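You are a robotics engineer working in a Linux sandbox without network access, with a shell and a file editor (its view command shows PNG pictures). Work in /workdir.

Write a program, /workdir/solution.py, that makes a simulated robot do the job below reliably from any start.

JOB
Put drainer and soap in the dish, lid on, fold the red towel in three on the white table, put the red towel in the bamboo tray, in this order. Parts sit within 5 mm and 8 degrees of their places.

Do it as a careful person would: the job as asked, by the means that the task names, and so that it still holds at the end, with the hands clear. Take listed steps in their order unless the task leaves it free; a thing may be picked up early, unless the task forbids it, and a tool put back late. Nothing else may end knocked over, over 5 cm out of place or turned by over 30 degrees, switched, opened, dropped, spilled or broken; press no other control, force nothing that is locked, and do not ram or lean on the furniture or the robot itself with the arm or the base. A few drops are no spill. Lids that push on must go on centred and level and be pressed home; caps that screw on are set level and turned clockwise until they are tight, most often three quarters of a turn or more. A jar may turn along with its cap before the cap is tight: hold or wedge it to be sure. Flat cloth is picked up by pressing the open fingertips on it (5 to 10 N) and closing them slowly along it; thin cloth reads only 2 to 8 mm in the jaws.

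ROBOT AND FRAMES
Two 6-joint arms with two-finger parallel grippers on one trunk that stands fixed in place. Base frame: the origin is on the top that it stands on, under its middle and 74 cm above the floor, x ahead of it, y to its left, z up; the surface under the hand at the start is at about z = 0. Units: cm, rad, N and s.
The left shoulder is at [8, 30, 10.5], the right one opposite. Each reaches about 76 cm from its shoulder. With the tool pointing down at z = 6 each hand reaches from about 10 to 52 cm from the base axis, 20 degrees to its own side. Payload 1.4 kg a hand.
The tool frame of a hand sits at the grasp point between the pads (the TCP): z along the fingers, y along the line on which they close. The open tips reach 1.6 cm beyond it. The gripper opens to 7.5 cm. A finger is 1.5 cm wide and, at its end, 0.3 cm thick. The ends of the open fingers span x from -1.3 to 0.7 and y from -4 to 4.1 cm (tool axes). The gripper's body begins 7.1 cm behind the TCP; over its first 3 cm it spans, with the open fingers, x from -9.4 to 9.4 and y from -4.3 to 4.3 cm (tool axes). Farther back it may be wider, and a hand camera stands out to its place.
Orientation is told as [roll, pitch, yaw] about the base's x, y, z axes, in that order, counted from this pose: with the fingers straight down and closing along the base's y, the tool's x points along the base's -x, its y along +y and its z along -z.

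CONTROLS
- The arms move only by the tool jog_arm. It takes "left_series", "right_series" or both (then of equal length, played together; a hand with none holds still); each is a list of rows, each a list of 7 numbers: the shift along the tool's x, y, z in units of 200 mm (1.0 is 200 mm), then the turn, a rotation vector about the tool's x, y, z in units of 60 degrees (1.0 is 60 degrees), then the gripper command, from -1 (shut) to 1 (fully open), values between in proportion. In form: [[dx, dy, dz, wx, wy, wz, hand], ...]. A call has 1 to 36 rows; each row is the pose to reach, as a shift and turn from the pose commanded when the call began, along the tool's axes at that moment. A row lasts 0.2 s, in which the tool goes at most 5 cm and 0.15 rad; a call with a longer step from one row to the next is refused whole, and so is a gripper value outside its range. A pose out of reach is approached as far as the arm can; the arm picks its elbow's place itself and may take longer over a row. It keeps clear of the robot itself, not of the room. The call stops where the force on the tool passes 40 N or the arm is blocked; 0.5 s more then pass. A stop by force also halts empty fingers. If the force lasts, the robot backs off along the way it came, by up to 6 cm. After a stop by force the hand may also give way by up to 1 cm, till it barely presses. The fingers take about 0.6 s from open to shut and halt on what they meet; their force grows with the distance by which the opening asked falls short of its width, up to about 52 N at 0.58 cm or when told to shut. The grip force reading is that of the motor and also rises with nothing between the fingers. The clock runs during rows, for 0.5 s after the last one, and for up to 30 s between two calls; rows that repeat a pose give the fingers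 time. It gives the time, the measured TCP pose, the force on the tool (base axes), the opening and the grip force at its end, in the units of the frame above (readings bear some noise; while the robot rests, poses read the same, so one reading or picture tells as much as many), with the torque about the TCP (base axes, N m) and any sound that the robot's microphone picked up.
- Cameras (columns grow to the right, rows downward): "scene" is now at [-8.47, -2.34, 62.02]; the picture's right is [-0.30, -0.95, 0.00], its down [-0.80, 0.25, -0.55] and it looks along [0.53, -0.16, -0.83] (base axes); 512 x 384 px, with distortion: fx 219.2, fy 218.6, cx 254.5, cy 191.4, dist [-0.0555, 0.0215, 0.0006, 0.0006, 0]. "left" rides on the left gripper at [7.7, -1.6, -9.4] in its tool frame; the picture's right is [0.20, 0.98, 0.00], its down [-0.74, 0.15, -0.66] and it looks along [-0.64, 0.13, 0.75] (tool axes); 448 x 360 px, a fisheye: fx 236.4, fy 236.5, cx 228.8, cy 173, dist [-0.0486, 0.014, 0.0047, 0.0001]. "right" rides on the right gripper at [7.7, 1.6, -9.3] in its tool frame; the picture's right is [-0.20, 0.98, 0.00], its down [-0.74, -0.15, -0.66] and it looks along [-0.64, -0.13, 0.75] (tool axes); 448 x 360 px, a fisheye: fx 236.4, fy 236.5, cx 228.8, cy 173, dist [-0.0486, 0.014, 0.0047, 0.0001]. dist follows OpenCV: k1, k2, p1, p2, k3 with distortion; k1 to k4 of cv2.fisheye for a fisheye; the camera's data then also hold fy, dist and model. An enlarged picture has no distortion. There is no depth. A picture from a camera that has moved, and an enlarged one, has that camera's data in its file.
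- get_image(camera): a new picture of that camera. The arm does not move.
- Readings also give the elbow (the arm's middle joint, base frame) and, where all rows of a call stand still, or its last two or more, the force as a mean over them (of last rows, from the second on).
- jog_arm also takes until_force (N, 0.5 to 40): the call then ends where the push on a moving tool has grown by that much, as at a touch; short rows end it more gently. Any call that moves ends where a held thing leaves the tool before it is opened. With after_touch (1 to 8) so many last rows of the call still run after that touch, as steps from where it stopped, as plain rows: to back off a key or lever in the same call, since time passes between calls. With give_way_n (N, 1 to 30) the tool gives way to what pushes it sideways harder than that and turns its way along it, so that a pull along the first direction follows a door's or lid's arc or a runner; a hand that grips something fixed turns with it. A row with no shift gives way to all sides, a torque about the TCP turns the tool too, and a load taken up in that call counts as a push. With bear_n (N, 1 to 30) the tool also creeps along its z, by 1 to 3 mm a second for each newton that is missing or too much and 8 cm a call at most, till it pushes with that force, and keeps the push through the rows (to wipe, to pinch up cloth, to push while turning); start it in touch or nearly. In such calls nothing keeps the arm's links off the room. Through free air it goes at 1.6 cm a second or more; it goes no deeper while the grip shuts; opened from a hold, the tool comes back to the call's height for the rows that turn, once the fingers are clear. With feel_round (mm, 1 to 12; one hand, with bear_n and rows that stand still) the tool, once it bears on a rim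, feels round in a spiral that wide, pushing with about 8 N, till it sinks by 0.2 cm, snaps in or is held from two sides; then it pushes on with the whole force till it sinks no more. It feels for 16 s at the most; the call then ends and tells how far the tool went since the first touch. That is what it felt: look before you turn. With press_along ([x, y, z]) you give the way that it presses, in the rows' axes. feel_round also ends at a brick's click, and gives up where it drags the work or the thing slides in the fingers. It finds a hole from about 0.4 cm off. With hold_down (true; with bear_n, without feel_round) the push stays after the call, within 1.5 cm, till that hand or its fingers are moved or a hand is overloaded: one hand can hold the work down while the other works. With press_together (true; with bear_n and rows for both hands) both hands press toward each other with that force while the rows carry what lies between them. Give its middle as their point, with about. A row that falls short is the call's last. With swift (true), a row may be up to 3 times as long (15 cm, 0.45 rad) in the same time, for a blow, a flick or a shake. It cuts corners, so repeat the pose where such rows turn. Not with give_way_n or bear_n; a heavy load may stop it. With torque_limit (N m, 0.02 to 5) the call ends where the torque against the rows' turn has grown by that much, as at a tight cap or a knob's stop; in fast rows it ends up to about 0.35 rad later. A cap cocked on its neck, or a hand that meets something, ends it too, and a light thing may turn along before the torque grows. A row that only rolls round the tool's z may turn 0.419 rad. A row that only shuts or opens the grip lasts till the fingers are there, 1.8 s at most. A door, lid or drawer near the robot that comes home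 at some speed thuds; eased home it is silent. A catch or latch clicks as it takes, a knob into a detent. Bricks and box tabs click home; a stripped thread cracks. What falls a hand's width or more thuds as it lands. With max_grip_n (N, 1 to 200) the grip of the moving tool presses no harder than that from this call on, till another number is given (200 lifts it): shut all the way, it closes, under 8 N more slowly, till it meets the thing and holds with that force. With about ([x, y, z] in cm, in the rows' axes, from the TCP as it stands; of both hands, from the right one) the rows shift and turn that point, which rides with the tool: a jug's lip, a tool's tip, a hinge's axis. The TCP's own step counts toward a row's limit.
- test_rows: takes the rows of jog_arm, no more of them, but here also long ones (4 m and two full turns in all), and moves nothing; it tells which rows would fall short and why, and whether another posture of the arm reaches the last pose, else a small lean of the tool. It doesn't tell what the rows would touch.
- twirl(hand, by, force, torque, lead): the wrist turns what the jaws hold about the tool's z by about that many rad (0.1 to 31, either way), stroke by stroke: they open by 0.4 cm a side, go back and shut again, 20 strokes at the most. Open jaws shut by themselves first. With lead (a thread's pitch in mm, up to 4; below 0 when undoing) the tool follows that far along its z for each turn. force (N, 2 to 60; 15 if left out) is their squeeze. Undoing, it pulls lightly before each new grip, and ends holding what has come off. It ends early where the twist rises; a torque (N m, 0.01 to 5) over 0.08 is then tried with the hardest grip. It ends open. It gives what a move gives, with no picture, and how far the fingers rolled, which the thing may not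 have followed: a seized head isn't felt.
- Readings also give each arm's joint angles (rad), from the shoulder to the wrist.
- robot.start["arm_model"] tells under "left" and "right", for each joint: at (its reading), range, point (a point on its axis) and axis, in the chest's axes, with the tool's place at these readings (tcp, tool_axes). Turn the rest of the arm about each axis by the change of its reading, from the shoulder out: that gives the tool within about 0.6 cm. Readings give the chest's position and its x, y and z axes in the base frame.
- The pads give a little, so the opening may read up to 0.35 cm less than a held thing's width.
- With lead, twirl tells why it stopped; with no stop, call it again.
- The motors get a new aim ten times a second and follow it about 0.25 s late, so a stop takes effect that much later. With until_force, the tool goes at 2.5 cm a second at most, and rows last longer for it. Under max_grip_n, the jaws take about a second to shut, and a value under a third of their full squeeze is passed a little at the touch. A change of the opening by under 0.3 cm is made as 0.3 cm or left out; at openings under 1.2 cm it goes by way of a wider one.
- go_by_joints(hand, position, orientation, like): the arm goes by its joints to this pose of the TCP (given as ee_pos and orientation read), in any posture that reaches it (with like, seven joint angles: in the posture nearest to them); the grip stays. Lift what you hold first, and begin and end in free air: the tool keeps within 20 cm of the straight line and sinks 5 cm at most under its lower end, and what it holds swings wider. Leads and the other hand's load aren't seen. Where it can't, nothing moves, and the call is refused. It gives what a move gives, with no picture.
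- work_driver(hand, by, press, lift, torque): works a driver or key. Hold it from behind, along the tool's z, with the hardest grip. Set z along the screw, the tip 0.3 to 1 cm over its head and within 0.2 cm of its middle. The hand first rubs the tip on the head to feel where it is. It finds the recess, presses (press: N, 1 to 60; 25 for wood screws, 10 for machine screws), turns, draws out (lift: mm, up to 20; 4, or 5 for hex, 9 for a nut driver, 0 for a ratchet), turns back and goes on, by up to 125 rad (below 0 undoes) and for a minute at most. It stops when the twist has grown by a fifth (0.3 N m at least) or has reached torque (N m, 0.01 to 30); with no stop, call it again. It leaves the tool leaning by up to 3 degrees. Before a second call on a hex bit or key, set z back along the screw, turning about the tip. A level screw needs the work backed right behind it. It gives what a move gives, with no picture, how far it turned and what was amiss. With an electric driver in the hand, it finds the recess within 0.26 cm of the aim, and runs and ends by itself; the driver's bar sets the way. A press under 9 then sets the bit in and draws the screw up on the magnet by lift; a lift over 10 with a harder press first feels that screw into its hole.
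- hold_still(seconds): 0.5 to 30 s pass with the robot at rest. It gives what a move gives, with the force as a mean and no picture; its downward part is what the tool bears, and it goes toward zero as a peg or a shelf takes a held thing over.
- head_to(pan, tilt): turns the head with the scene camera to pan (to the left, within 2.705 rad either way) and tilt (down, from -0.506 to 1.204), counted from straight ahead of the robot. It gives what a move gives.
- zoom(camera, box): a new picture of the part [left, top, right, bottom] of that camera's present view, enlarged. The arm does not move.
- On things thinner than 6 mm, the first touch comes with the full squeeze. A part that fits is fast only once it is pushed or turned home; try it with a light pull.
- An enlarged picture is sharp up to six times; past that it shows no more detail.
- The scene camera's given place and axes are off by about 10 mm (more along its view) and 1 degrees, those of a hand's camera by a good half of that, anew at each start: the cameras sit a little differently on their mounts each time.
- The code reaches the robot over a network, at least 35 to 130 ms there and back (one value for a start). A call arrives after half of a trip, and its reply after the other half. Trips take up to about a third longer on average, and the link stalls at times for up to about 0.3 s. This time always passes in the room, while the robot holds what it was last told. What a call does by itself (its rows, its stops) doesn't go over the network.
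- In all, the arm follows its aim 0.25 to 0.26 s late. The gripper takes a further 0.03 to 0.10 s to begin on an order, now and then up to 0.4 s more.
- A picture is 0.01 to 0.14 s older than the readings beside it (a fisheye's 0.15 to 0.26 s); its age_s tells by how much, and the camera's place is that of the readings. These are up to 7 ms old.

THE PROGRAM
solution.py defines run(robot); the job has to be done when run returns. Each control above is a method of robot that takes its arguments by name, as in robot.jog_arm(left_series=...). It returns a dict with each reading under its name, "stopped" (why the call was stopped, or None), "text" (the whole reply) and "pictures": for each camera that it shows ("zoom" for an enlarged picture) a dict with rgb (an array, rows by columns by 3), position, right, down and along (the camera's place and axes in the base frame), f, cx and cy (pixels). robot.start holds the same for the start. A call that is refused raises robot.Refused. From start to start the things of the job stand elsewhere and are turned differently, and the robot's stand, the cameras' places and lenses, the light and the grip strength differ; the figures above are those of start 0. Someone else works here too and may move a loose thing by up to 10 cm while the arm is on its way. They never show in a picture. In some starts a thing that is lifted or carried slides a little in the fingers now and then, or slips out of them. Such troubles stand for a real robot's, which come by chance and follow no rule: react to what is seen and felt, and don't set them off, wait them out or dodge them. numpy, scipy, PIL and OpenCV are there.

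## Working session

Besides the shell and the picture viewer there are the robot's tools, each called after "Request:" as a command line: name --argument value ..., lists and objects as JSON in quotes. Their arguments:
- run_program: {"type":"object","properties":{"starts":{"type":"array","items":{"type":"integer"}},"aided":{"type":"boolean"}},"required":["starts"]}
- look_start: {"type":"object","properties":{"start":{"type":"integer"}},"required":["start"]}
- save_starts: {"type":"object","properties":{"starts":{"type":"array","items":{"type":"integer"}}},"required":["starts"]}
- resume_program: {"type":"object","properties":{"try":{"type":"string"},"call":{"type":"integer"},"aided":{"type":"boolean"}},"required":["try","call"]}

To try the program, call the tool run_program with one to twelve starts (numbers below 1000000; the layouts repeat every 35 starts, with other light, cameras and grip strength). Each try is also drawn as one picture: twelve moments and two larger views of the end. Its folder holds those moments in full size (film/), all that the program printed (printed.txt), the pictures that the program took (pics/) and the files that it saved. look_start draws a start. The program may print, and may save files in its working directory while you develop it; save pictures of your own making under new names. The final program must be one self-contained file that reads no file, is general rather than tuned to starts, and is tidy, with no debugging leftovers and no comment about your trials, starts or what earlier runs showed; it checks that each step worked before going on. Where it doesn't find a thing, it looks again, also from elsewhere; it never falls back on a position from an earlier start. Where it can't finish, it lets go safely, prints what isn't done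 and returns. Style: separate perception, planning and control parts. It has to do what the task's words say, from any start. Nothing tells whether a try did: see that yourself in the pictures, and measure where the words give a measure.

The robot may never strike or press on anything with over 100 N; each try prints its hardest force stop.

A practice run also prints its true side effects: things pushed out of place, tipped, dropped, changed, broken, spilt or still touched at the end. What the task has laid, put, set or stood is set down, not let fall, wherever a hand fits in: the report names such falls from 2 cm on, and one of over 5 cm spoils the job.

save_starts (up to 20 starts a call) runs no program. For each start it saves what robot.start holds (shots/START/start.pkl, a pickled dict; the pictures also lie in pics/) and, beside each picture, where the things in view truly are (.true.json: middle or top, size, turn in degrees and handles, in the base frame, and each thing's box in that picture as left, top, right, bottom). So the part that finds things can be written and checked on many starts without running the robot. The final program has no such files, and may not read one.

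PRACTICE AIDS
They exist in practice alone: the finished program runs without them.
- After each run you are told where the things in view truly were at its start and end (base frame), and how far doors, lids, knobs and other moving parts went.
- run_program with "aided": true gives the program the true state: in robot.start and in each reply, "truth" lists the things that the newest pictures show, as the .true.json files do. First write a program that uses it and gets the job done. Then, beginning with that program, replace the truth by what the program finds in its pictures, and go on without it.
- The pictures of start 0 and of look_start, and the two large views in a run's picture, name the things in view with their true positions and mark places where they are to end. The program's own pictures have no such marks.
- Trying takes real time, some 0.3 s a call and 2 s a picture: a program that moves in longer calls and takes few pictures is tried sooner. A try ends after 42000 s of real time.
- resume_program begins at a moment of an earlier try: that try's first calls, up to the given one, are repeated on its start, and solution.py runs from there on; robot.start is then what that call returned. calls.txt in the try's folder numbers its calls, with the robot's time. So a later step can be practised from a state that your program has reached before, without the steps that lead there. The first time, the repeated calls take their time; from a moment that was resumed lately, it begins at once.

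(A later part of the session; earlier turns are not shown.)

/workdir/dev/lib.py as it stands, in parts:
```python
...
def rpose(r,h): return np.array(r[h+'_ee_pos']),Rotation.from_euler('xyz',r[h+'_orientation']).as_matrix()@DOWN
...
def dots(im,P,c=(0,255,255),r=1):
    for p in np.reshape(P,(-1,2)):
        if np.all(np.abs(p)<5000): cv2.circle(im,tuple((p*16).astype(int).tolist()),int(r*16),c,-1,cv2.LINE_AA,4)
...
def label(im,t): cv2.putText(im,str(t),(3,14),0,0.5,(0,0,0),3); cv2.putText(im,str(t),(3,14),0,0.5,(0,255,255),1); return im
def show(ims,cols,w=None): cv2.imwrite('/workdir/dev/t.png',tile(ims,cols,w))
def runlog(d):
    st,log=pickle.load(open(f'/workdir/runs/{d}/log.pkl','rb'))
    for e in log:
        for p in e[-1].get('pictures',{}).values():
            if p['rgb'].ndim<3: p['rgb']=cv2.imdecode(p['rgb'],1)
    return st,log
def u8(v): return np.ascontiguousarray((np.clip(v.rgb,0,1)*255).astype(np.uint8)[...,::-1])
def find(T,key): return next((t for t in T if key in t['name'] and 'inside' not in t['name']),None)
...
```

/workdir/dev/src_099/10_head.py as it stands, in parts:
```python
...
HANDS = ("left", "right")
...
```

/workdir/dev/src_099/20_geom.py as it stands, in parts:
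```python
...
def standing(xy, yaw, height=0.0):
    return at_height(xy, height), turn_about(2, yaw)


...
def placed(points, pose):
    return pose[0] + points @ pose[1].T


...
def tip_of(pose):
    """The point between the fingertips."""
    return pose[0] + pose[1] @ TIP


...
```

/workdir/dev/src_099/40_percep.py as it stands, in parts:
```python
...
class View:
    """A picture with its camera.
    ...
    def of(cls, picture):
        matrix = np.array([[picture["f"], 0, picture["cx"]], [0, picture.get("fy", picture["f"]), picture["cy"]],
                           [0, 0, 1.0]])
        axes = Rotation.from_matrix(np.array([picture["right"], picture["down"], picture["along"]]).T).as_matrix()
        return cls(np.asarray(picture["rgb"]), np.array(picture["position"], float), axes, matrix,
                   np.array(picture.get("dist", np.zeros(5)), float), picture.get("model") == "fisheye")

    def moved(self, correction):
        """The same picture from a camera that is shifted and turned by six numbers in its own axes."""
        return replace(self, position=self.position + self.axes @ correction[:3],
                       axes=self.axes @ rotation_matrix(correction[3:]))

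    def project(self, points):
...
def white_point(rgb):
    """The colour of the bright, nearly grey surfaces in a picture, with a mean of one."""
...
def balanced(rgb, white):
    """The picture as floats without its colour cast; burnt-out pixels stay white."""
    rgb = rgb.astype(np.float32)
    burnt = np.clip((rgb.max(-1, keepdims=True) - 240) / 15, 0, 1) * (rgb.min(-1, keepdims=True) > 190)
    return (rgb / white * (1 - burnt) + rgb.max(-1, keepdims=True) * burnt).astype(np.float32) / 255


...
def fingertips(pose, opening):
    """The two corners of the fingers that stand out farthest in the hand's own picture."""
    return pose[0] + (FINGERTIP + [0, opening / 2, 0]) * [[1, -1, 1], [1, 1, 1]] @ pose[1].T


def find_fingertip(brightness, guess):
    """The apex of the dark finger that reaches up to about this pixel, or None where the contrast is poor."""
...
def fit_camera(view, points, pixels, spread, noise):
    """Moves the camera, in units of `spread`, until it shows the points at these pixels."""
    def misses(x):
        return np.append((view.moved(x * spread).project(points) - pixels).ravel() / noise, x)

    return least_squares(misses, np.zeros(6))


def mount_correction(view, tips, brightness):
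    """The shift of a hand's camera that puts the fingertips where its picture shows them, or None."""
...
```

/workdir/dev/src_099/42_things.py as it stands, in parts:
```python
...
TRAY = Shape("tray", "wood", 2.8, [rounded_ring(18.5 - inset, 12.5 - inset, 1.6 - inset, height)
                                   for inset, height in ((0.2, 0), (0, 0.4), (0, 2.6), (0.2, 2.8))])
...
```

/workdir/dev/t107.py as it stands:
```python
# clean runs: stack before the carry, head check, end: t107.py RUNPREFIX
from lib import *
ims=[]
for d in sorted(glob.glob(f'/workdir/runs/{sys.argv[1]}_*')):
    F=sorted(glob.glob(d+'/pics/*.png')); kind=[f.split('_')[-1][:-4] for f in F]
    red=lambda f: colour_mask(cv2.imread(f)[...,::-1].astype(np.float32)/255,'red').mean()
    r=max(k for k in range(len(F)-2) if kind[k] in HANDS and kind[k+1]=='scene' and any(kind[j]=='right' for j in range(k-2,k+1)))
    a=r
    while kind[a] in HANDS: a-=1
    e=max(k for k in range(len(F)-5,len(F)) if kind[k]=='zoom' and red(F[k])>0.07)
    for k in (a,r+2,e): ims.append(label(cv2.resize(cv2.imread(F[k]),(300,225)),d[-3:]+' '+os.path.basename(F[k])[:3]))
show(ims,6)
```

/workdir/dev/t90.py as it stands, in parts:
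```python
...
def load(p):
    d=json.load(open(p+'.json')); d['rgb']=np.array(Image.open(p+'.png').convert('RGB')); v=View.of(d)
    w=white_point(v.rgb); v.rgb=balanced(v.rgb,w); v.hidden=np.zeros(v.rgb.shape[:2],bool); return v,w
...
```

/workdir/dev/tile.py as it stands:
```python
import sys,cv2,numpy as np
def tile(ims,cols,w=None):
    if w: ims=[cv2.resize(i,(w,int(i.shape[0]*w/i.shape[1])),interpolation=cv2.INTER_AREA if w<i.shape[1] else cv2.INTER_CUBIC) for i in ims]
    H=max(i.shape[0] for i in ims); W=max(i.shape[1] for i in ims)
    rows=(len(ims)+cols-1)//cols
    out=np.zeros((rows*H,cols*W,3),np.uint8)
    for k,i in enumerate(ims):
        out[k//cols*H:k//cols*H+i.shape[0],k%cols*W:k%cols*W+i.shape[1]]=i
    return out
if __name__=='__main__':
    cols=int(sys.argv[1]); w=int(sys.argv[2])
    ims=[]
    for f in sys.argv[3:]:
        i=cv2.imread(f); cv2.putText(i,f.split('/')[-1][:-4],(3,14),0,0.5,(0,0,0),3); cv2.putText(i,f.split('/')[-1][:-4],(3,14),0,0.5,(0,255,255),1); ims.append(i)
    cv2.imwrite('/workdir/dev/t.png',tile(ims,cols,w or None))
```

```bash
cd /workdir/dev; cp final_100.py ../solution.py; cut -c1-170 ../runs/101_start654/out.txt | head -24; python3 - <<'E'
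from lib import *
F=sorted(glob.glob('/workdir/runs/101_start654/*shut*.jpg'))[:5]
show([label(cv2.resize(cv2.imread(f),(358,288)),os.path.basename(f)[:5]) for f in F],5)
E
sed -n '/^class Eyes/,/def calibrate_scene/p' src/40_percep.py | grep -v "^$"
```

```text
6 4s/10 table [26.15,-8.65,0.0] 78.00 [0.21,-0.39,-1.93,0.0,0.0,0.02]
8 4s/13 found tray 1.00 [44.72,19.2,-0.0]
10 4s/15 found lid 1.00 [12.35,-48.53,0.0]
11 4s/16 found dish 0.89 [38.93,-50.82,-0.0]
11 4s/16 slide left [-0.1,12.05,3.15] 0.00 [44.72,19.2,4.32] [34.3,27.3,3.42]
13 10s/21 rim at 0.50
17 14s/30 rim 0.78 [-0.06,11.82,3.04]
21 23s/57 slid [-0.14,0.1,-0.35] [0.0,0.01,-0.01] 0.78 [0.00,0.70,-3.50]
28 30s/73 found tray 0.98 [33.8,25.7,0.0]
28 30s/73 tray off [10.92,-6.5] 53.22
28 30s/74 slide left [-0.1,12.05,3.15] 0.00 [33.8,25.7,3.39] [44.72,19.2,4.32]
30 34s/81 rim at 1.30
33 38s/89 ! jog_arm stopped in row 1 (left hand): the force on the tool passed its limit at 40 N (the readings are from after the  
34 38s/90 rim 0.20 [-0.01,10.79,4.49]
40 44s/99 found tray 1.09 [33.88,25.72,0.0]
40 44s/99 tray off [10.85,-6.51] 53.25
40 44s/99 slide left [0.06,-12.05,3.15] 0.10 [33.88,25.72,3.39] [44.72,19.2,4.32]
42 48s/106 rim at -1.90
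46 51s/113 rim 0.00 [0.28,-12.19,3.08]
52 58s/124 found tray 1.09 [34.14,25.83,0.0]
52 58s/124 tray off [10.58,-6.62] 53.29
52 58s/124 slide left [3.4,-12.05,3.15] 0.00 [34.14,25.83,3.39] [44.72,19.2,4.32]
54 62s/130 rim at -1.70
58 65s/137 rim 0.00 [3.36,-12.98,4.1]
class Eyes:
    """Takes pictures, and gives them free of colour cast and with the cameras' places corrected."""
    def __init__(self, arms):
        self.arms = arms
        self.white = {camera: np.ones(3) for camera in ("scene", *HANDS)}
        self.correction = {camera: np.zeros(6) for camera in self.white}
        self.mounts = {hand: [] for hand in HANDS}
        for camera, picture in arms.reading.get("pictures", {}).items():
            self.develop(camera, picture)
    def develop(self, camera, picture):
        view = View.of(picture)
        white = white_point(view.rgb)
        if white is not None:
            self.white[camera] = white
        view.rgb = balanced(view.rgb, self.white[camera])
        if camera in HANDS and self.arms.opening[camera] == OPEN and len(self.mounts[camera]) < 5:
            tips = fingertips(self.arms.pose(camera), self.arms.width(camera))
            mount = mount_correction(view, tips, view.rgb.max(-1))
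            if mount is not None:
                self.mounts[camera].append(mount)
                self.correction[camera] = np.median(self.mounts[camera], 0)
        return self.corrected(camera, view)
    def corrected(self, camera, view):
        view = view.moved(self.correction[camera])
        return replace(view, hidden=robot_mask(view, camera, self.arms))
    def look(self, camera):
        return self.develop(camera, self.arms.call("get_image", camera=camera)["pictures"][camera])
    def enlarge(self, camera, whole, points):
        """A close-up that holds these points; `whole` is a picture of that camera from where it is now."""
        pixels = whole.project(np.reshape(points, (-1, 3)))
        frame = np.array(whole.rgb.shape[1::-1], float)
        size = frame * np.clip((np.ptp(pixels, axis=0) / frame).max(), 1 / 6, 0.98)
        corner = np.clip((pixels.min(0) + pixels.max(0) - size) / 2, 0, frame - size - 0.01)
        reply = self.arms.call("zoom", camera=camera, box=[float(value) for value in (*corner, *(corner + size))])
        view = View.of(reply["pictures"]["zoom"])
        view.rgb = balanced(view.rgb, self.white[camera])
        return self.corrected(camera, view)
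    def calibrate_scene(self):
```

View /workdir/dev/t.png

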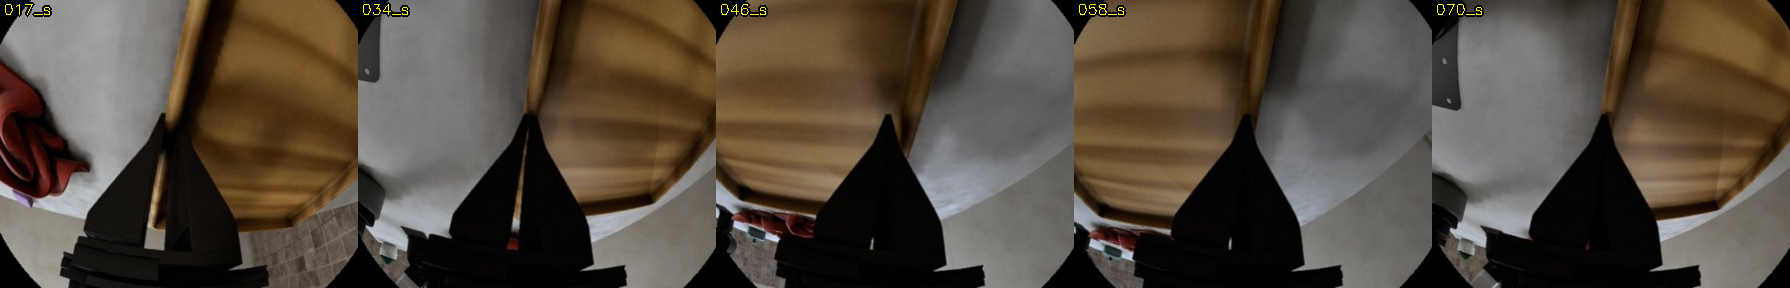

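```bash
cd /workdir/dev; sed -n '/^def mount_correction/,/^def /p' src/40_percep.py | grep -v "^$"; cat > t126.py <<'E'
from lib import *
st,log=runlog(sys.argv[1]); ims=[]; rd=st
for k,e in enumerate(log):
    r=e[-1]
    if 'left_ee_pos' in r: rd=r
    p=r.get('pictures',{}).get('left')
    if p is not None and rd['left_width']>7 and len(ims)<3:
        v=View.of(p); w=white_point(v.rgb); v.rgb=balanced(v.rgb,w); tips=fingertips(rpose(rd,'left'),rd['left_width'])
        m=mount_correction(v,tips,v.rgb.max(-1)); print(k,'age',p.get('age_s'),'mount',m,'tip',tip_of(rpose(rd,'left')),rd['left_orientation'])
        v2=v.moved(m if m is not None else np.zeros(6)); im=u8(v); dots(im,v.project(tips),(0,0,255),2); dots(im,v2.project(tips),(0,255,0),2)
        t=find(r['truth'],'tray'); pose=standing(np.array(t['middle'][:2]),np.radians(t['turn_deg'] if 'turn_deg' in t else [x for kk,x in t.items() if 'turn' in kk or 'yaw' in kk][0])+np.pi/2)
        P=np.array([(x*TRAY.half[0],y*TRAY.half[1],TRAY.height) for x in np.linspace(-1,1,41) for y in np.linspace(-1,1,21) if max(abs(x),abs(y))==1])
        dots(im,v2.project(placed(P,pose))); ims.append(im)
show(ims,3)
E
python3 t126.py 101_start654
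```

```text
def mount_correction(view, tips, brightness):
    """The shift of a hand's camera that puts the fingertips where its picture shows them, or None."""
    found = [find_fingertip(brightness, pixel) for pixel in view.project(tips)]
    if any(pixel is None for pixel in found):
        return None
    spread = np.array([0.3, 0.3, 0.75, 0.008, 0.008, 0.008])
    fit = fit_camera(view, tips, found, spread, 0.5)
    return fit.x * spread if fit.cost < 14 else None
def find_holes(view, holes):
12 age 0.207 mount None tip [40.08  8.2   5.97] [-0.004, -0.009, -0.4]Traceback (most recent call last):
  File "/workdir/dev/t126.py", line 11, in <module>
    t=find(r['truth'],'tray'); pose=standing(np.array(t['middle'][:2]),np.radians(t['turn_deg'] if 'turn_deg' in t else [x for kk,x in t.items() if 'turn' in kk or 'yaw' in kk][0])+np.pi/2)
                                                      ~^^^^^^^^^^
KeyError: 'middle'
```

View /workdir/dev/t.png

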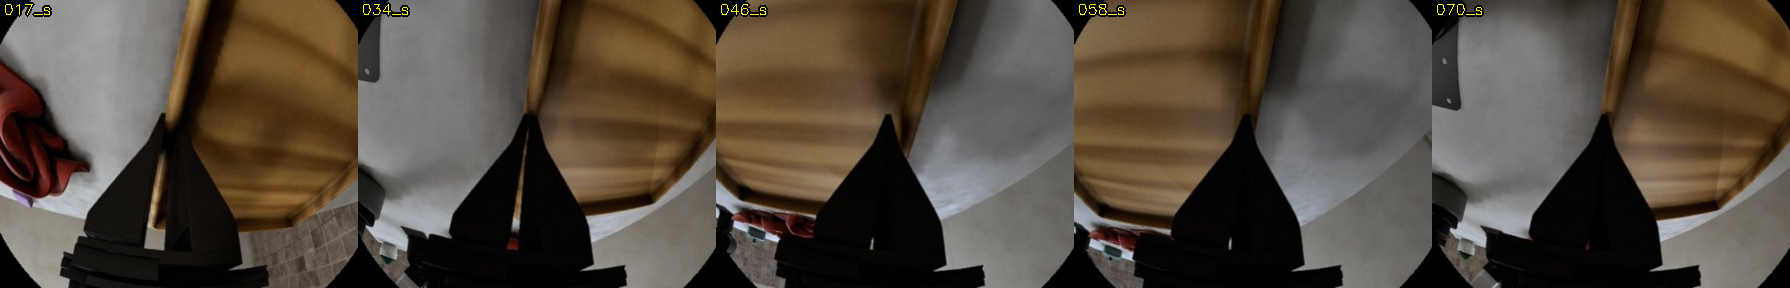

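```bash
cd /workdir/dev; cat > t127.py <<'E'
# mount fit on the first pictures of all clean runs
from lib import *
rows=[]
for d in sorted(sum((glob.glob(f'/workdir/runs/{p}_*') for p in sys.argv[1:]),[])):
  for h in HANDS:
    j=json.load(open(f'{d}/pics/000_{h}.json'))
    if not rows: print(list(j))
    rows.append((d,h))
st,log=runlog('101_start654')
for h in HANDS:
    v=View.of(st['pictures'][h]); v.rgb=balanced(v.rgb,white_point(v.rgb)); tips=fingertips(rpose(st,h),st[h+'_width'])
    found=[find_fingertip(v.rgb.max(-1),p) for p in v.project(tips)]; print(h,v.project(tips).ravel(),found)
    if all(f is not None for f in found):
        spread=np.array([0.3,0.3,0.75,0.008,0.008,0.008]); fit=fit_camera(v,tips,found,spread,0.5); print(fit.cost,fit.x)
E
python3 t127.py 101; sed -n '/^def find_fingertip/,/^def /p' src/40_percep.py | grep -v "^$"
```

```text
['position', 'right', 'down', 'along', 'f', 'cx', 'cy', 'fy', 'dist', 'model', 'age_s']
left [165.04 133.64 298.42 156.67] [None, array([289.76, 156.12])]
right [163.25 155.48 298.2  132.43] [array([159.68, 152.62]), array([299.7 , 127.12])]
0.8507374354938526 [ 0.2   0.5   0.73 -0.09 -0.05  0.79]
def find_fingertip(brightness, guess):
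    """The apex of the dark finger that reaches up to about this pixel, or None where the contrast is poor."""
    zoom, (left, top) = 4, np.round(guess).astype(int) - (28, 24)
    window = cv2.resize(brightness[top:top + 64, left:left + 56], None, fx=zoom, fy=zoom, interpolation=cv2.INTER_CUBIC)
    dark, bright = np.percentile(window, 6), np.percentile(window[:40 * zoom], 30)
    if bright < 1.7 * dark + 0.06:
        return None
    labels, _ = ndimage.label(window < (1.2 * dark + 0.8 * bright) / 2)
    at_foot = np.bincount(labels[-1], minlength=2)[1:]
    rows, columns = np.nonzero(labels == at_foot.argmax() + 1)
    if not at_foot.any() or rows.min() == 0:
        return None
    apex = rows < rows.min() + 2 * zoom
    return (np.array([columns[apex].mean(), rows.min()]) + 0.5) / zoom - 0.5 + (left, top)
def fit_camera(view, points, pixels, spread, noise):
```

```bash
cd /workdir/dev; cat > t126.py <<'E'
from lib import *
st,log=runlog(sys.argv[1]); ims=[]; rd=st
for k,e in enumerate(log):
    r=e[-1]
    if 'left_ee_pos' in r: rd=r
    p=r.get('pictures',{}).get('left')
    if p is not None and rd['left_width']>7 and len(ims)<3:
        v=View.of(p); w=white_point(v.rgb); v.rgb=balanced(v.rgb,w); tips=fingertips(rpose(rd,'left'),rd['left_width'])
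        found=[find_fingertip(v.rgb.max(-1),q) for q in v.project(tips)]
        print(k,'tip',tip_of(rpose(rd,'left')),rd['left_orientation'],v.project(tips).ravel(),found)
        spread=np.array([0.3,0.3,0.75,0.008,0.008,0.008]); m=np.zeros(6)
        if all(f is not None for f in found): fit=fit_camera(v,tips,found,spread,0.5); print('  ',fit.cost,fit.x); m=fit.x*spread
        v2=v.moved(m); im=u8(v); dots(im,v.project(tips),(0,0,255),2); dots(im,v2.project(tips),(0,255,0),2)
        t=[t for t in r['truth'] if 'tray' in t['name']][0]
        if not ims: print(t)
        xy=t.get('middle',t.get('top',t.get('centre'))) or [x for x in t.values() if isinstance(x,list) and len(x)==3][0]
        pose=standing(np.array(xy[:2]),np.radians([x for kk,x in t.items() if 'turn' in kk or 'yaw' in kk][0])+np.pi/2)
        P=np.array([(x*TRAY.half[0],y*TRAY.half[1],TRAY.height) for x in np.linspace(-1,1,41) for y in np.linspace(-1,1,21) if max(abs(x),abs(y))==1])
        dots(im,v2.project(placed(P,pose)),(0,255,0)); dots(im,v.project(placed(P,pose)),(0,0,255)); ims.append(im)
show(ims,3)
E
python3 t126.py 101_start654
```

```text
12 tip [40.08  8.2   5.97] [-0.004, -0.009, -0.4] [164.92 134.31 298.46 157.36] [None, array([289.96, 156.12])]
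{'name': 'bamboo tray inside', 'top': [44.7, 19.2, 0.6], 'size': [23.0, 35.0], 'yaw': 67.0}
29 tip [22.59 22.8   5.91] [0.016, -0.007, -1.314] [165.3  133.3  298.91 156.52] [None, array([289.89, 156.12])]
41 tip [45.92 28.57  6.25] [0.023, -0.101, -1.325] [165.86 134.03 299.58 157.26] [None, array([289.79, 156.12])]
```

View /workdir/dev/t.png

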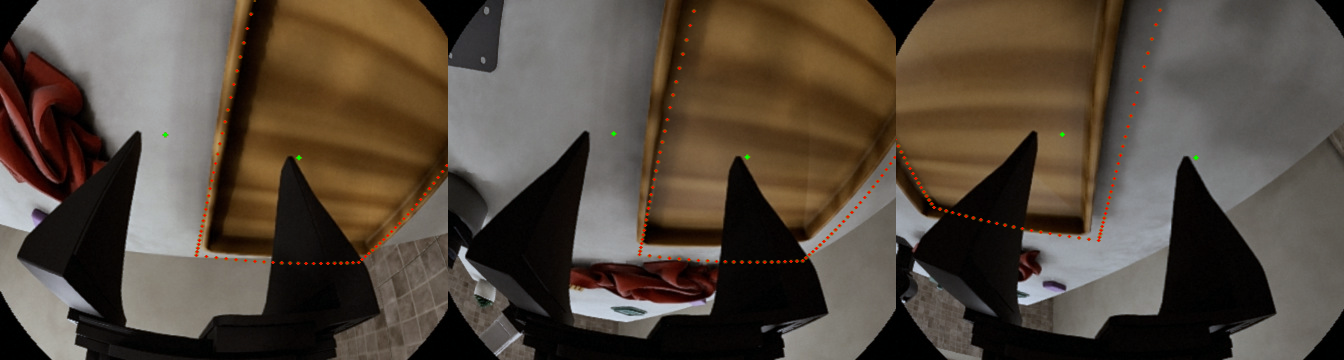

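```bash
cd /workdir/dev; sed -n '/^def first_found/,/^$/p' src/*.py; cat > t127.py <<'E'
# mount fit on the first hand pictures of all saved starts
from lib import *
R=[];seen=set()
for f in sorted(glob.glob('/workdir/shots/*/start.pkl')):
    n=int(f.split('/')[-2]); st=pickle.load(open(f,'rb'))
    for h in HANDS:
        v=View.of(st['pictures'][h]); w=white_point(v.rgb); v.rgb=balanced(v.rgb,np.ones(3) if w is None else w); tips=fingertips(rpose(st,h),st[h+'_width'])
        m=mount_correction(v,tips,v.rgb.max(-1))
        R.append((n,h,None if m is None else v.moved(m).project(tips)-v.project(tips),m))
pickle.dump(R,open(sys.argv[1],'wb'))
ok=[r for r in R if r[2] is not None]; print(len(R),'none',[(r[0],r[1][0]) for r in R if r[2] is None])
D=np.array([r[2].ravel() for r in ok]); print('sd',D.std(0),'max',np.abs(D).max(0))
M=np.array([r[3] for r in ok])/[0.3,0.3,0.75,0.008,0.008,0.008]; print('sd/prior',M.std(0),'cost',np.sort((M**2).sum(1)/2)[-8:])
E
python3 t127.py m_old.pkl
```

```text
def first_found(results):
    """The first result that is not None, or None."""
    return next((result for result in results if result is not None), None)

160 none [(1, 'r'), (10, 'l'), (10, 'r'), (1020, 'l'), (1022, 'r'), (1026, 'r'), (1049, 'r'), (1055, 'l'), (1057, 'r'), (1090, 'l'), (1125, 'l'), (1154, 'r'), (1259, 'r'), (15, 'l'), (25, 'l'), (26, 'l'), (3, 'l'), (38, 'l'), (5, 'l')]
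sd [6.55 6.11 6.67 6.15] max [18.16 18.71 24.29 18.81]
sd/prior [0.98 1.02 0.98 0.37 0.4  0.77] cost [5.1  5.34 5.45 5.74 6.27 6.41 7.8  7.99]
```

```bash
cd /workdir/dev && ls src && grep -n "find_fingertip\|mount_correction" -r src && sed -n '/^def find_fingertip/,/^def [a-z_]*(.*/p' src/40_percep.py | head -80
```

```text
10_head.py
20_geom.py
30_control.py
40_percep.py
42_things.py
44_scene.py
45_towel.py
50_plan.py
52_plan_parts.py
54_plan_towel.py
56_plan_tray.py
60_job.py
62_job_towel.py
70_run.py
src/40_percep.py:154:def find_fingertip(brightness, guess):
src/40_percep.py:178:def mount_correction(view, tips, brightness):
src/40_percep.py:180:    found = [find_fingertip(brightness, pixel) for pixel in view.project(tips)]
src/40_percep.py:269:            mount = mount_correction(view, tips, view.rgb.max(-1))
def find_fingertip(brightness, guess):
    """The apex of the dark finger that reaches up to about this pixel, or None where the contrast is poor."""
    zoom, (left, top) = 4, np.round(guess).astype(int) - (28, 24)
    window = cv2.resize(brightness[top:top + 64, left:left + 56], None, fx=zoom, fy=zoom, interpolation=cv2.INTER_CUBIC)
    dark, bright = np.percentile(window, 6), np.percentile(window[:40 * zoom], 30)
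    if bright < 1.7 * dark + 0.06:
        return None
    labels, _ = ndimage.label(window < (1.2 * dark + 0.8 * bright) / 2)
    at_foot = np.bincount(labels[-1], minlength=2)[1:]
    rows, columns = np.nonzero(labels == at_foot.argmax() + 1)
    if not at_foot.any() or rows.min() == 0:
        return None
    apex = rows < rows.min() + 2 * zoom
    return (np.array([columns[apex].mean(), rows.min()]) + 0.5) / zoom - 0.5 + (left, top)


def fit_camera(view, points, pixels, spread, noise):
```

```bash
cd /workdir/dev && cat t127.py; cat t126.py; cat mk.sh; wc -l /workdir/solution.py
```

```text
# mount fit on the first hand pictures of all saved starts
from lib import *
R=[];seen=set()
for f in sorted(glob.glob('/workdir/shots/*/start.pkl')):
    n=int(f.split('/')[-2]); st=pickle.load(open(f,'rb'))
    for h in HANDS:
        v=View.of(st['pictures'][h]); w=white_point(v.rgb); v.rgb=balanced(v.rgb,np.ones(3) if w is None else w); tips=fingertips(rpose(st,h),st[h+'_width'])
        m=mount_correction(v,tips,v.rgb.max(-1))
        R.append((n,h,None if m is None else v.moved(m).project(tips)-v.project(tips),m))
pickle.dump(R,open(sys.argv[1],'wb'))
ok=[r for r in R if r[2] is not None]; print(len(R),'none',[(r[0],r[1][0]) for r in R if r[2] is None])
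D=np.array([r[2].ravel() for r in ok]); print('sd',D.std(0),'max',np.abs(D).max(0))
M=np.array([r[3] for r in ok])/[0.3,0.3,0.75,0.008,0.008,0.008]; print('sd/prior',M.std(0),'cost',np.sort((M**2).sum(1)/2)[-8:])
from lib import *
st,log=runlog(sys.argv[1]); ims=[]; rd=st
for k,e in enumerate(log):
    r=e[-1]
    if 'left_ee_pos' in r: rd=r
    p=r.get('pictures',{}).get('left')
    if p is not None and rd['left_width']>7 and len(ims)<3:
        v=View.of(p); w=white_point(v.rgb); v.rgb=balanced(v.rgb,w); tips=fingertips(rpose(rd,'left'),rd['left_width'])
        found=[find_fingertip(v.rgb.max(-1),q) for q in v.project(tips)]
        print(k,'tip',tip_of(rpose(rd,'left')),rd['left_orientation'],v.project(tips).ravel(),found)
        spread=np.array([0.3,0.3,0.75,0.008,0.008,0.008]); m=np.zeros(6)
        if all(f is not None for f in found): fit=fit_camera(v,tips,found,spread,0.5); print('  ',fit.cost,fit.x); m=fit.x*spread
        v2=v.moved(m); im=u8(v); dots(im,v.project(tips),(0,0,255),2); dots(im,v2.project(tips),(0,255,0),2)
        t=[t for t in r['truth'] if 'tray' in t['name']][0]
        if not ims: print(t)
        xy=t.get('middle',t.get('top',t.get('centre'))) or [x for x in t.values() if isinstance(x,list) and len(x)==3][0]
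        pose=standing(np.array(xy[:2]),np.radians([x for kk,x in t.items() if 'turn' in kk or 'yaw' in kk][0])+np.pi/2)
        P=np.array([(x*TRAY.half[0],y*TRAY.half[1],TRAY.height) for x in np.linspace(-1,1,41) for y in np.linspace(-1,1,21) if max(abs(x),abs(y))==1])
        dots(im,v2.project(placed(P,pose)),(0,255,0)); dots(im,v.project(placed(P,pose)),(0,0,255)); ims.append(im)
show(ims,3)
#!/bin/bash
cd /workdir; cat dev/src/*.py dev/spy.py $(for x in "$@"; do echo dev/exp/$x.py; done) > solution.py && python3 -m py_compile solution.py
grep -ohE "^(def|class) \w+" dev/src/*.py | cut -d' ' -f2 | sort | uniq -d | sed 's/^/DUPLICATE /'
2905 /workdir/solution.py
```

```bash
cd /workdir/dev && sed -n 140,300p src/40_percep.py
```

```text
    """How much each pixel looks like wood that glare has bleached: it is still warmer than the table round it."""
    hue, _, brightness = np.moveaxis(cv2.cvtColor(rgb, cv2.COLOR_RGB2HSV), -1, 0)
    warmth = np.maximum(np.log((rgb[..., 0] + 0.02) / (rgb[..., 2] + 0.02)), -0.1)
    lit = brightness > 0.6 * ndimage.maximum_filter(brightness, size)
    warmer = ndimage.white_tophat(ndimage.gaussian_filter(warmth, 1.0), size) * lit * (np.abs(hue - 42) < 23)
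    usual = ndimage.uniform_filter(warmer ** 2, size) / (ndimage.uniform_filter(warmer, size) + 1e-3)
    return np.clip((warmer - np.clip(0.4 * usual, 0.15, 0.3)) / 0.1 + 0.5, 0, 1)


def fingertips(pose, opening):
    """The two corners of the fingers that stand out farthest in the hand's own picture."""
    return pose[0] + (FINGERTIP + [0, opening / 2, 0]) * [[1, -1, 1], [1, 1, 1]] @ pose[1].T


def find_fingertip(brightness, guess):
    """The apex of the dark finger that reaches up to about this pixel, or None where the contrast is poor."""
    zoom, (left, top) = 4, np.round(guess).astype(int) - (28, 24)
    window = cv2.resize(brightness[top:top + 64, left:left + 56], None, fx=zoom, fy=zoom, interpolation=cv2.INTER_CUBIC)
    dark, bright = np.percentile(window, 6), np.percentile(window[:40 * zoom], 30)
    if bright < 1.7 * dark + 0.06:
        return None
    labels, _ = ndimage.label(window < (1.2 * dark + 0.8 * bright) / 2)
    at_foot = np.bincount(labels[-1], minlength=2)[1:]
    rows, columns = np.nonzero(labels == at_foot.argmax() + 1)
    if not at_foot.any() or rows.min() == 0:
        return None
    apex = rows < rows.min() + 2 * zoom
    return (np.array([columns[apex].mean(), rows.min()]) + 0.5) / zoom - 0.5 + (left, top)


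def fit_camera(view, points, pixels, spread, noise):
    """Moves the camera, in units of `spread`, until it shows the points at these pixels."""
    def misses(x):
        return np.append((view.moved(x * spread).project(points) - pixels).ravel() / noise, x)

    return least_squares(misses, np.zeros(6))


def mount_correction(view, tips, brightness):
    """The shift of a hand's camera that puts the fingertips where its picture shows them, or None."""
    found = [find_fingertip(brightness, pixel) for pixel in view.project(tips)]
    if any(pixel is None for pixel in found):
        return None
    spread = np.array([0.3, 0.3, 0.75, 0.008, 0.008, 0.008])
    fit = fit_camera(view, tips, found, spread, 0.5)
    return fit.x * spread if fit.cost < 14 else None


def find_holes(view, holes):
    """Pairs of a base plate's hole and the pixel at which a close-up shows it."""
    brightness = cv2.GaussianBlur(view.rgb.max(-1), (0, 0), 1.0)
    size = np.linalg.norm(view.project(holes[0] + [0, 0.55, 0]) - view.project(holes[0]))
    plate = cv2.morphologyEx(brightness, cv2.MORPH_OPEN, np.ones((int(2 * size), int(2 * size))))
    table = np.percentile(brightness, 80)
    labels, _ = ndimage.label((brightness - plate > 0.35 * (table - plate)) & (plate < 0.62 * table))
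    spots = []
    for index, box in enumerate(ndimage.find_objects(labels), 1):
        rows, columns = np.nonzero(labels[box] == index)
        extent = np.array([np.ptp(columns), np.ptp(rows)]) + 1
        if extent.min() > 0.7 * size and extent.max() < 1.5 * size and len(rows) > 0.65 * extent.prod():
            spots.append((columns.mean() + box[1].start, rows.mean() + box[0].start))
    if not spots:
        return []
    offsets = np.array(spots)[None] - view.project(holes)[:, None]
    misses = np.linalg.norm(offsets[None] - offsets.reshape(-1, 1, 1, 2), axis=-1)
    votes = (misses.min(2) < 1.2 * size).sum(1) - np.linalg.norm(offsets.reshape(-1, 2), axis=1) / (7 * size)
    misses = misses[votes.argmax()]
    return [(hole, spots[row.argmin()]) for hole, row in zip(holes, misses) if row.min() < 1.2 * size]


def scene_correction(whole, close_ups):
    """The shift of the scene camera that puts the holes of the base plates where the close-ups show them, or None."""
    holes, pixels = [], []
    for hand, view in close_ups.items():
        found = find_holes(view, PLATE_HOLES * [1, SIDE[hand], 1])
        if len(found) < 3:
            return None
        holes += [hole for hole, _ in found]
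        pixels += [whole.project(view.on_plane(pixel, 0.0)) for _, pixel in found]
    spread = np.array([0.6, 0.6, 0.9, 0.011, 0.011, 0.011])
    holes, pixels = np.array(holes), np.array(pixels)
    while len(holes) >= 6:
        fit = fit_camera(whole, holes, pixels, spread, 0.08)
        misses = np.linalg.norm(fit.fun[:-6].reshape(-1, 2), axis=1)
        if misses.max() < 4:
            return fit.x * spread
        holes, pixels = np.delete(holes, misses.argmax(), 0), np.delete(pixels, misses.argmax(), 0)
    return None


def robot_mask(view, camera, arms):
    """The part of a picture that the robot hides."""
    if camera in HANDS:
        finger = FINGER + [0, arms.width(camera) / 2, 0]
        fingers = [view.project(placed(finger * [1, side, 1], arms.pose(camera))) for side in (-1, 1)]
        unlit = ndimage.binary_opening(view.rgb.max(-1) < 0.1, iterations=4)
        return hull_mask(view, fingers, 3) | ndimage.binary_dilation(unlit, iterations=4)
    groups = []
    for hand in HANDS:
        rings = []
        for centre, radius in list(zip(*arm_spheres(hand, arms.joints(hand), arms.width(hand))))[5:]:
            ray = unit(centre - view.position)
            if ray @ view.axes[:, 2] > 0.5:
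                across = unit(np.cross(ray, view.axes[:, 1]))
                ring = direction(np.arange(0, 6.2, 0.52)) @ np.stack([across, np.cross(ray, across)])
                rings.append(view.project(centre + radius * ring))
                groups.append(np.concatenate(rings[-2:]))
    return hull_mask(view, groups)


class Eyes:
    """Takes pictures, and gives them free of colour cast and with the cameras' places corrected."""

    def __init__(self, arms):
        self.arms = arms
        self.white = {camera: np.ones(3) for camera in ("scene", *HANDS)}
        self.correction = {camera: np.zeros(6) for camera in self.white}
        self.mounts = {hand: [] for hand in HANDS}
        for camera, picture in arms.reading.get("pictures", {}).items():
            self.develop(camera, picture)

    def develop(self, camera, picture):
        view = View.of(picture)
        white = white_point(view.rgb)
        if white is not None:
            self.white[camera] = white
        view.rgb = balanced(view.rgb, self.white[camera])
        if camera in HANDS and self.arms.opening[camera] == OPEN and len(self.mounts[camera]) < 5:
            tips = fingertips(self.arms.pose(camera), self.arms.width(camera))
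            mount = mount_correction(view, tips, view.rgb.max(-1))
            if mount is not None:
                self.mounts[camera].append(mount)
                self.correction[camera] = np.median(self.mounts[camera], 0)
        return self.corrected(camera, view)

    def corrected(self, camera, view):
        view = view.moved(self.correction[camera])
        return replace(view, hidden=robot_mask(view, camera, self.arms))

    def look(self, camera):
        return self.develop(camera, self.arms.call("get_image", camera=camera)["pictures"][camera])

    def enlarge(self, camera, whole, points):
        """A close-up that holds these points; `whole` is a picture of that camera from where it is now."""
        pixels = whole.project(np.reshape(points, (-1, 3)))
        frame = np.array(whole.rgb.shape[1::-1], float)
        size = frame * np.clip((np.ptp(pixels, axis=0) / frame).max(), 1 / 6, 0.98)
        corner = np.clip((pixels.min(0) + pixels.max(0) - size) / 2, 0, frame - size - 0.01)
        reply = self.arms.call("zoom", camera=camera, box=[float(value) for value in (*corner, *(corner + size))])
        view = View.of(reply["pictures"]["zoom"])
        view.rgb = balanced(view.rgb, self.white[camera])
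        return self.corrected(camera, view)

    def calibrate_scene(self):
        """Corrects the scene camera's place by the base plates, which have to be in view."""
        self.correction["scene"] = np.zeros(6)
        whole = self.look("scene")
        plates = {hand: self.enlarge("scene", whole, arm_base(hand) + [[-6, -13, 0], [6, 13, 0]]) for hand in HANDS}
        correction = scene_correction(whole, plates)
        if correction is not None:
            self.correction["scene"] = correction
```

```bash
cd /workdir/dev && python3 t107.py 100; ls -la t.png
```

```text
-rw-r--r-- 1 agent agent 3491702 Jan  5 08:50 t.png
```

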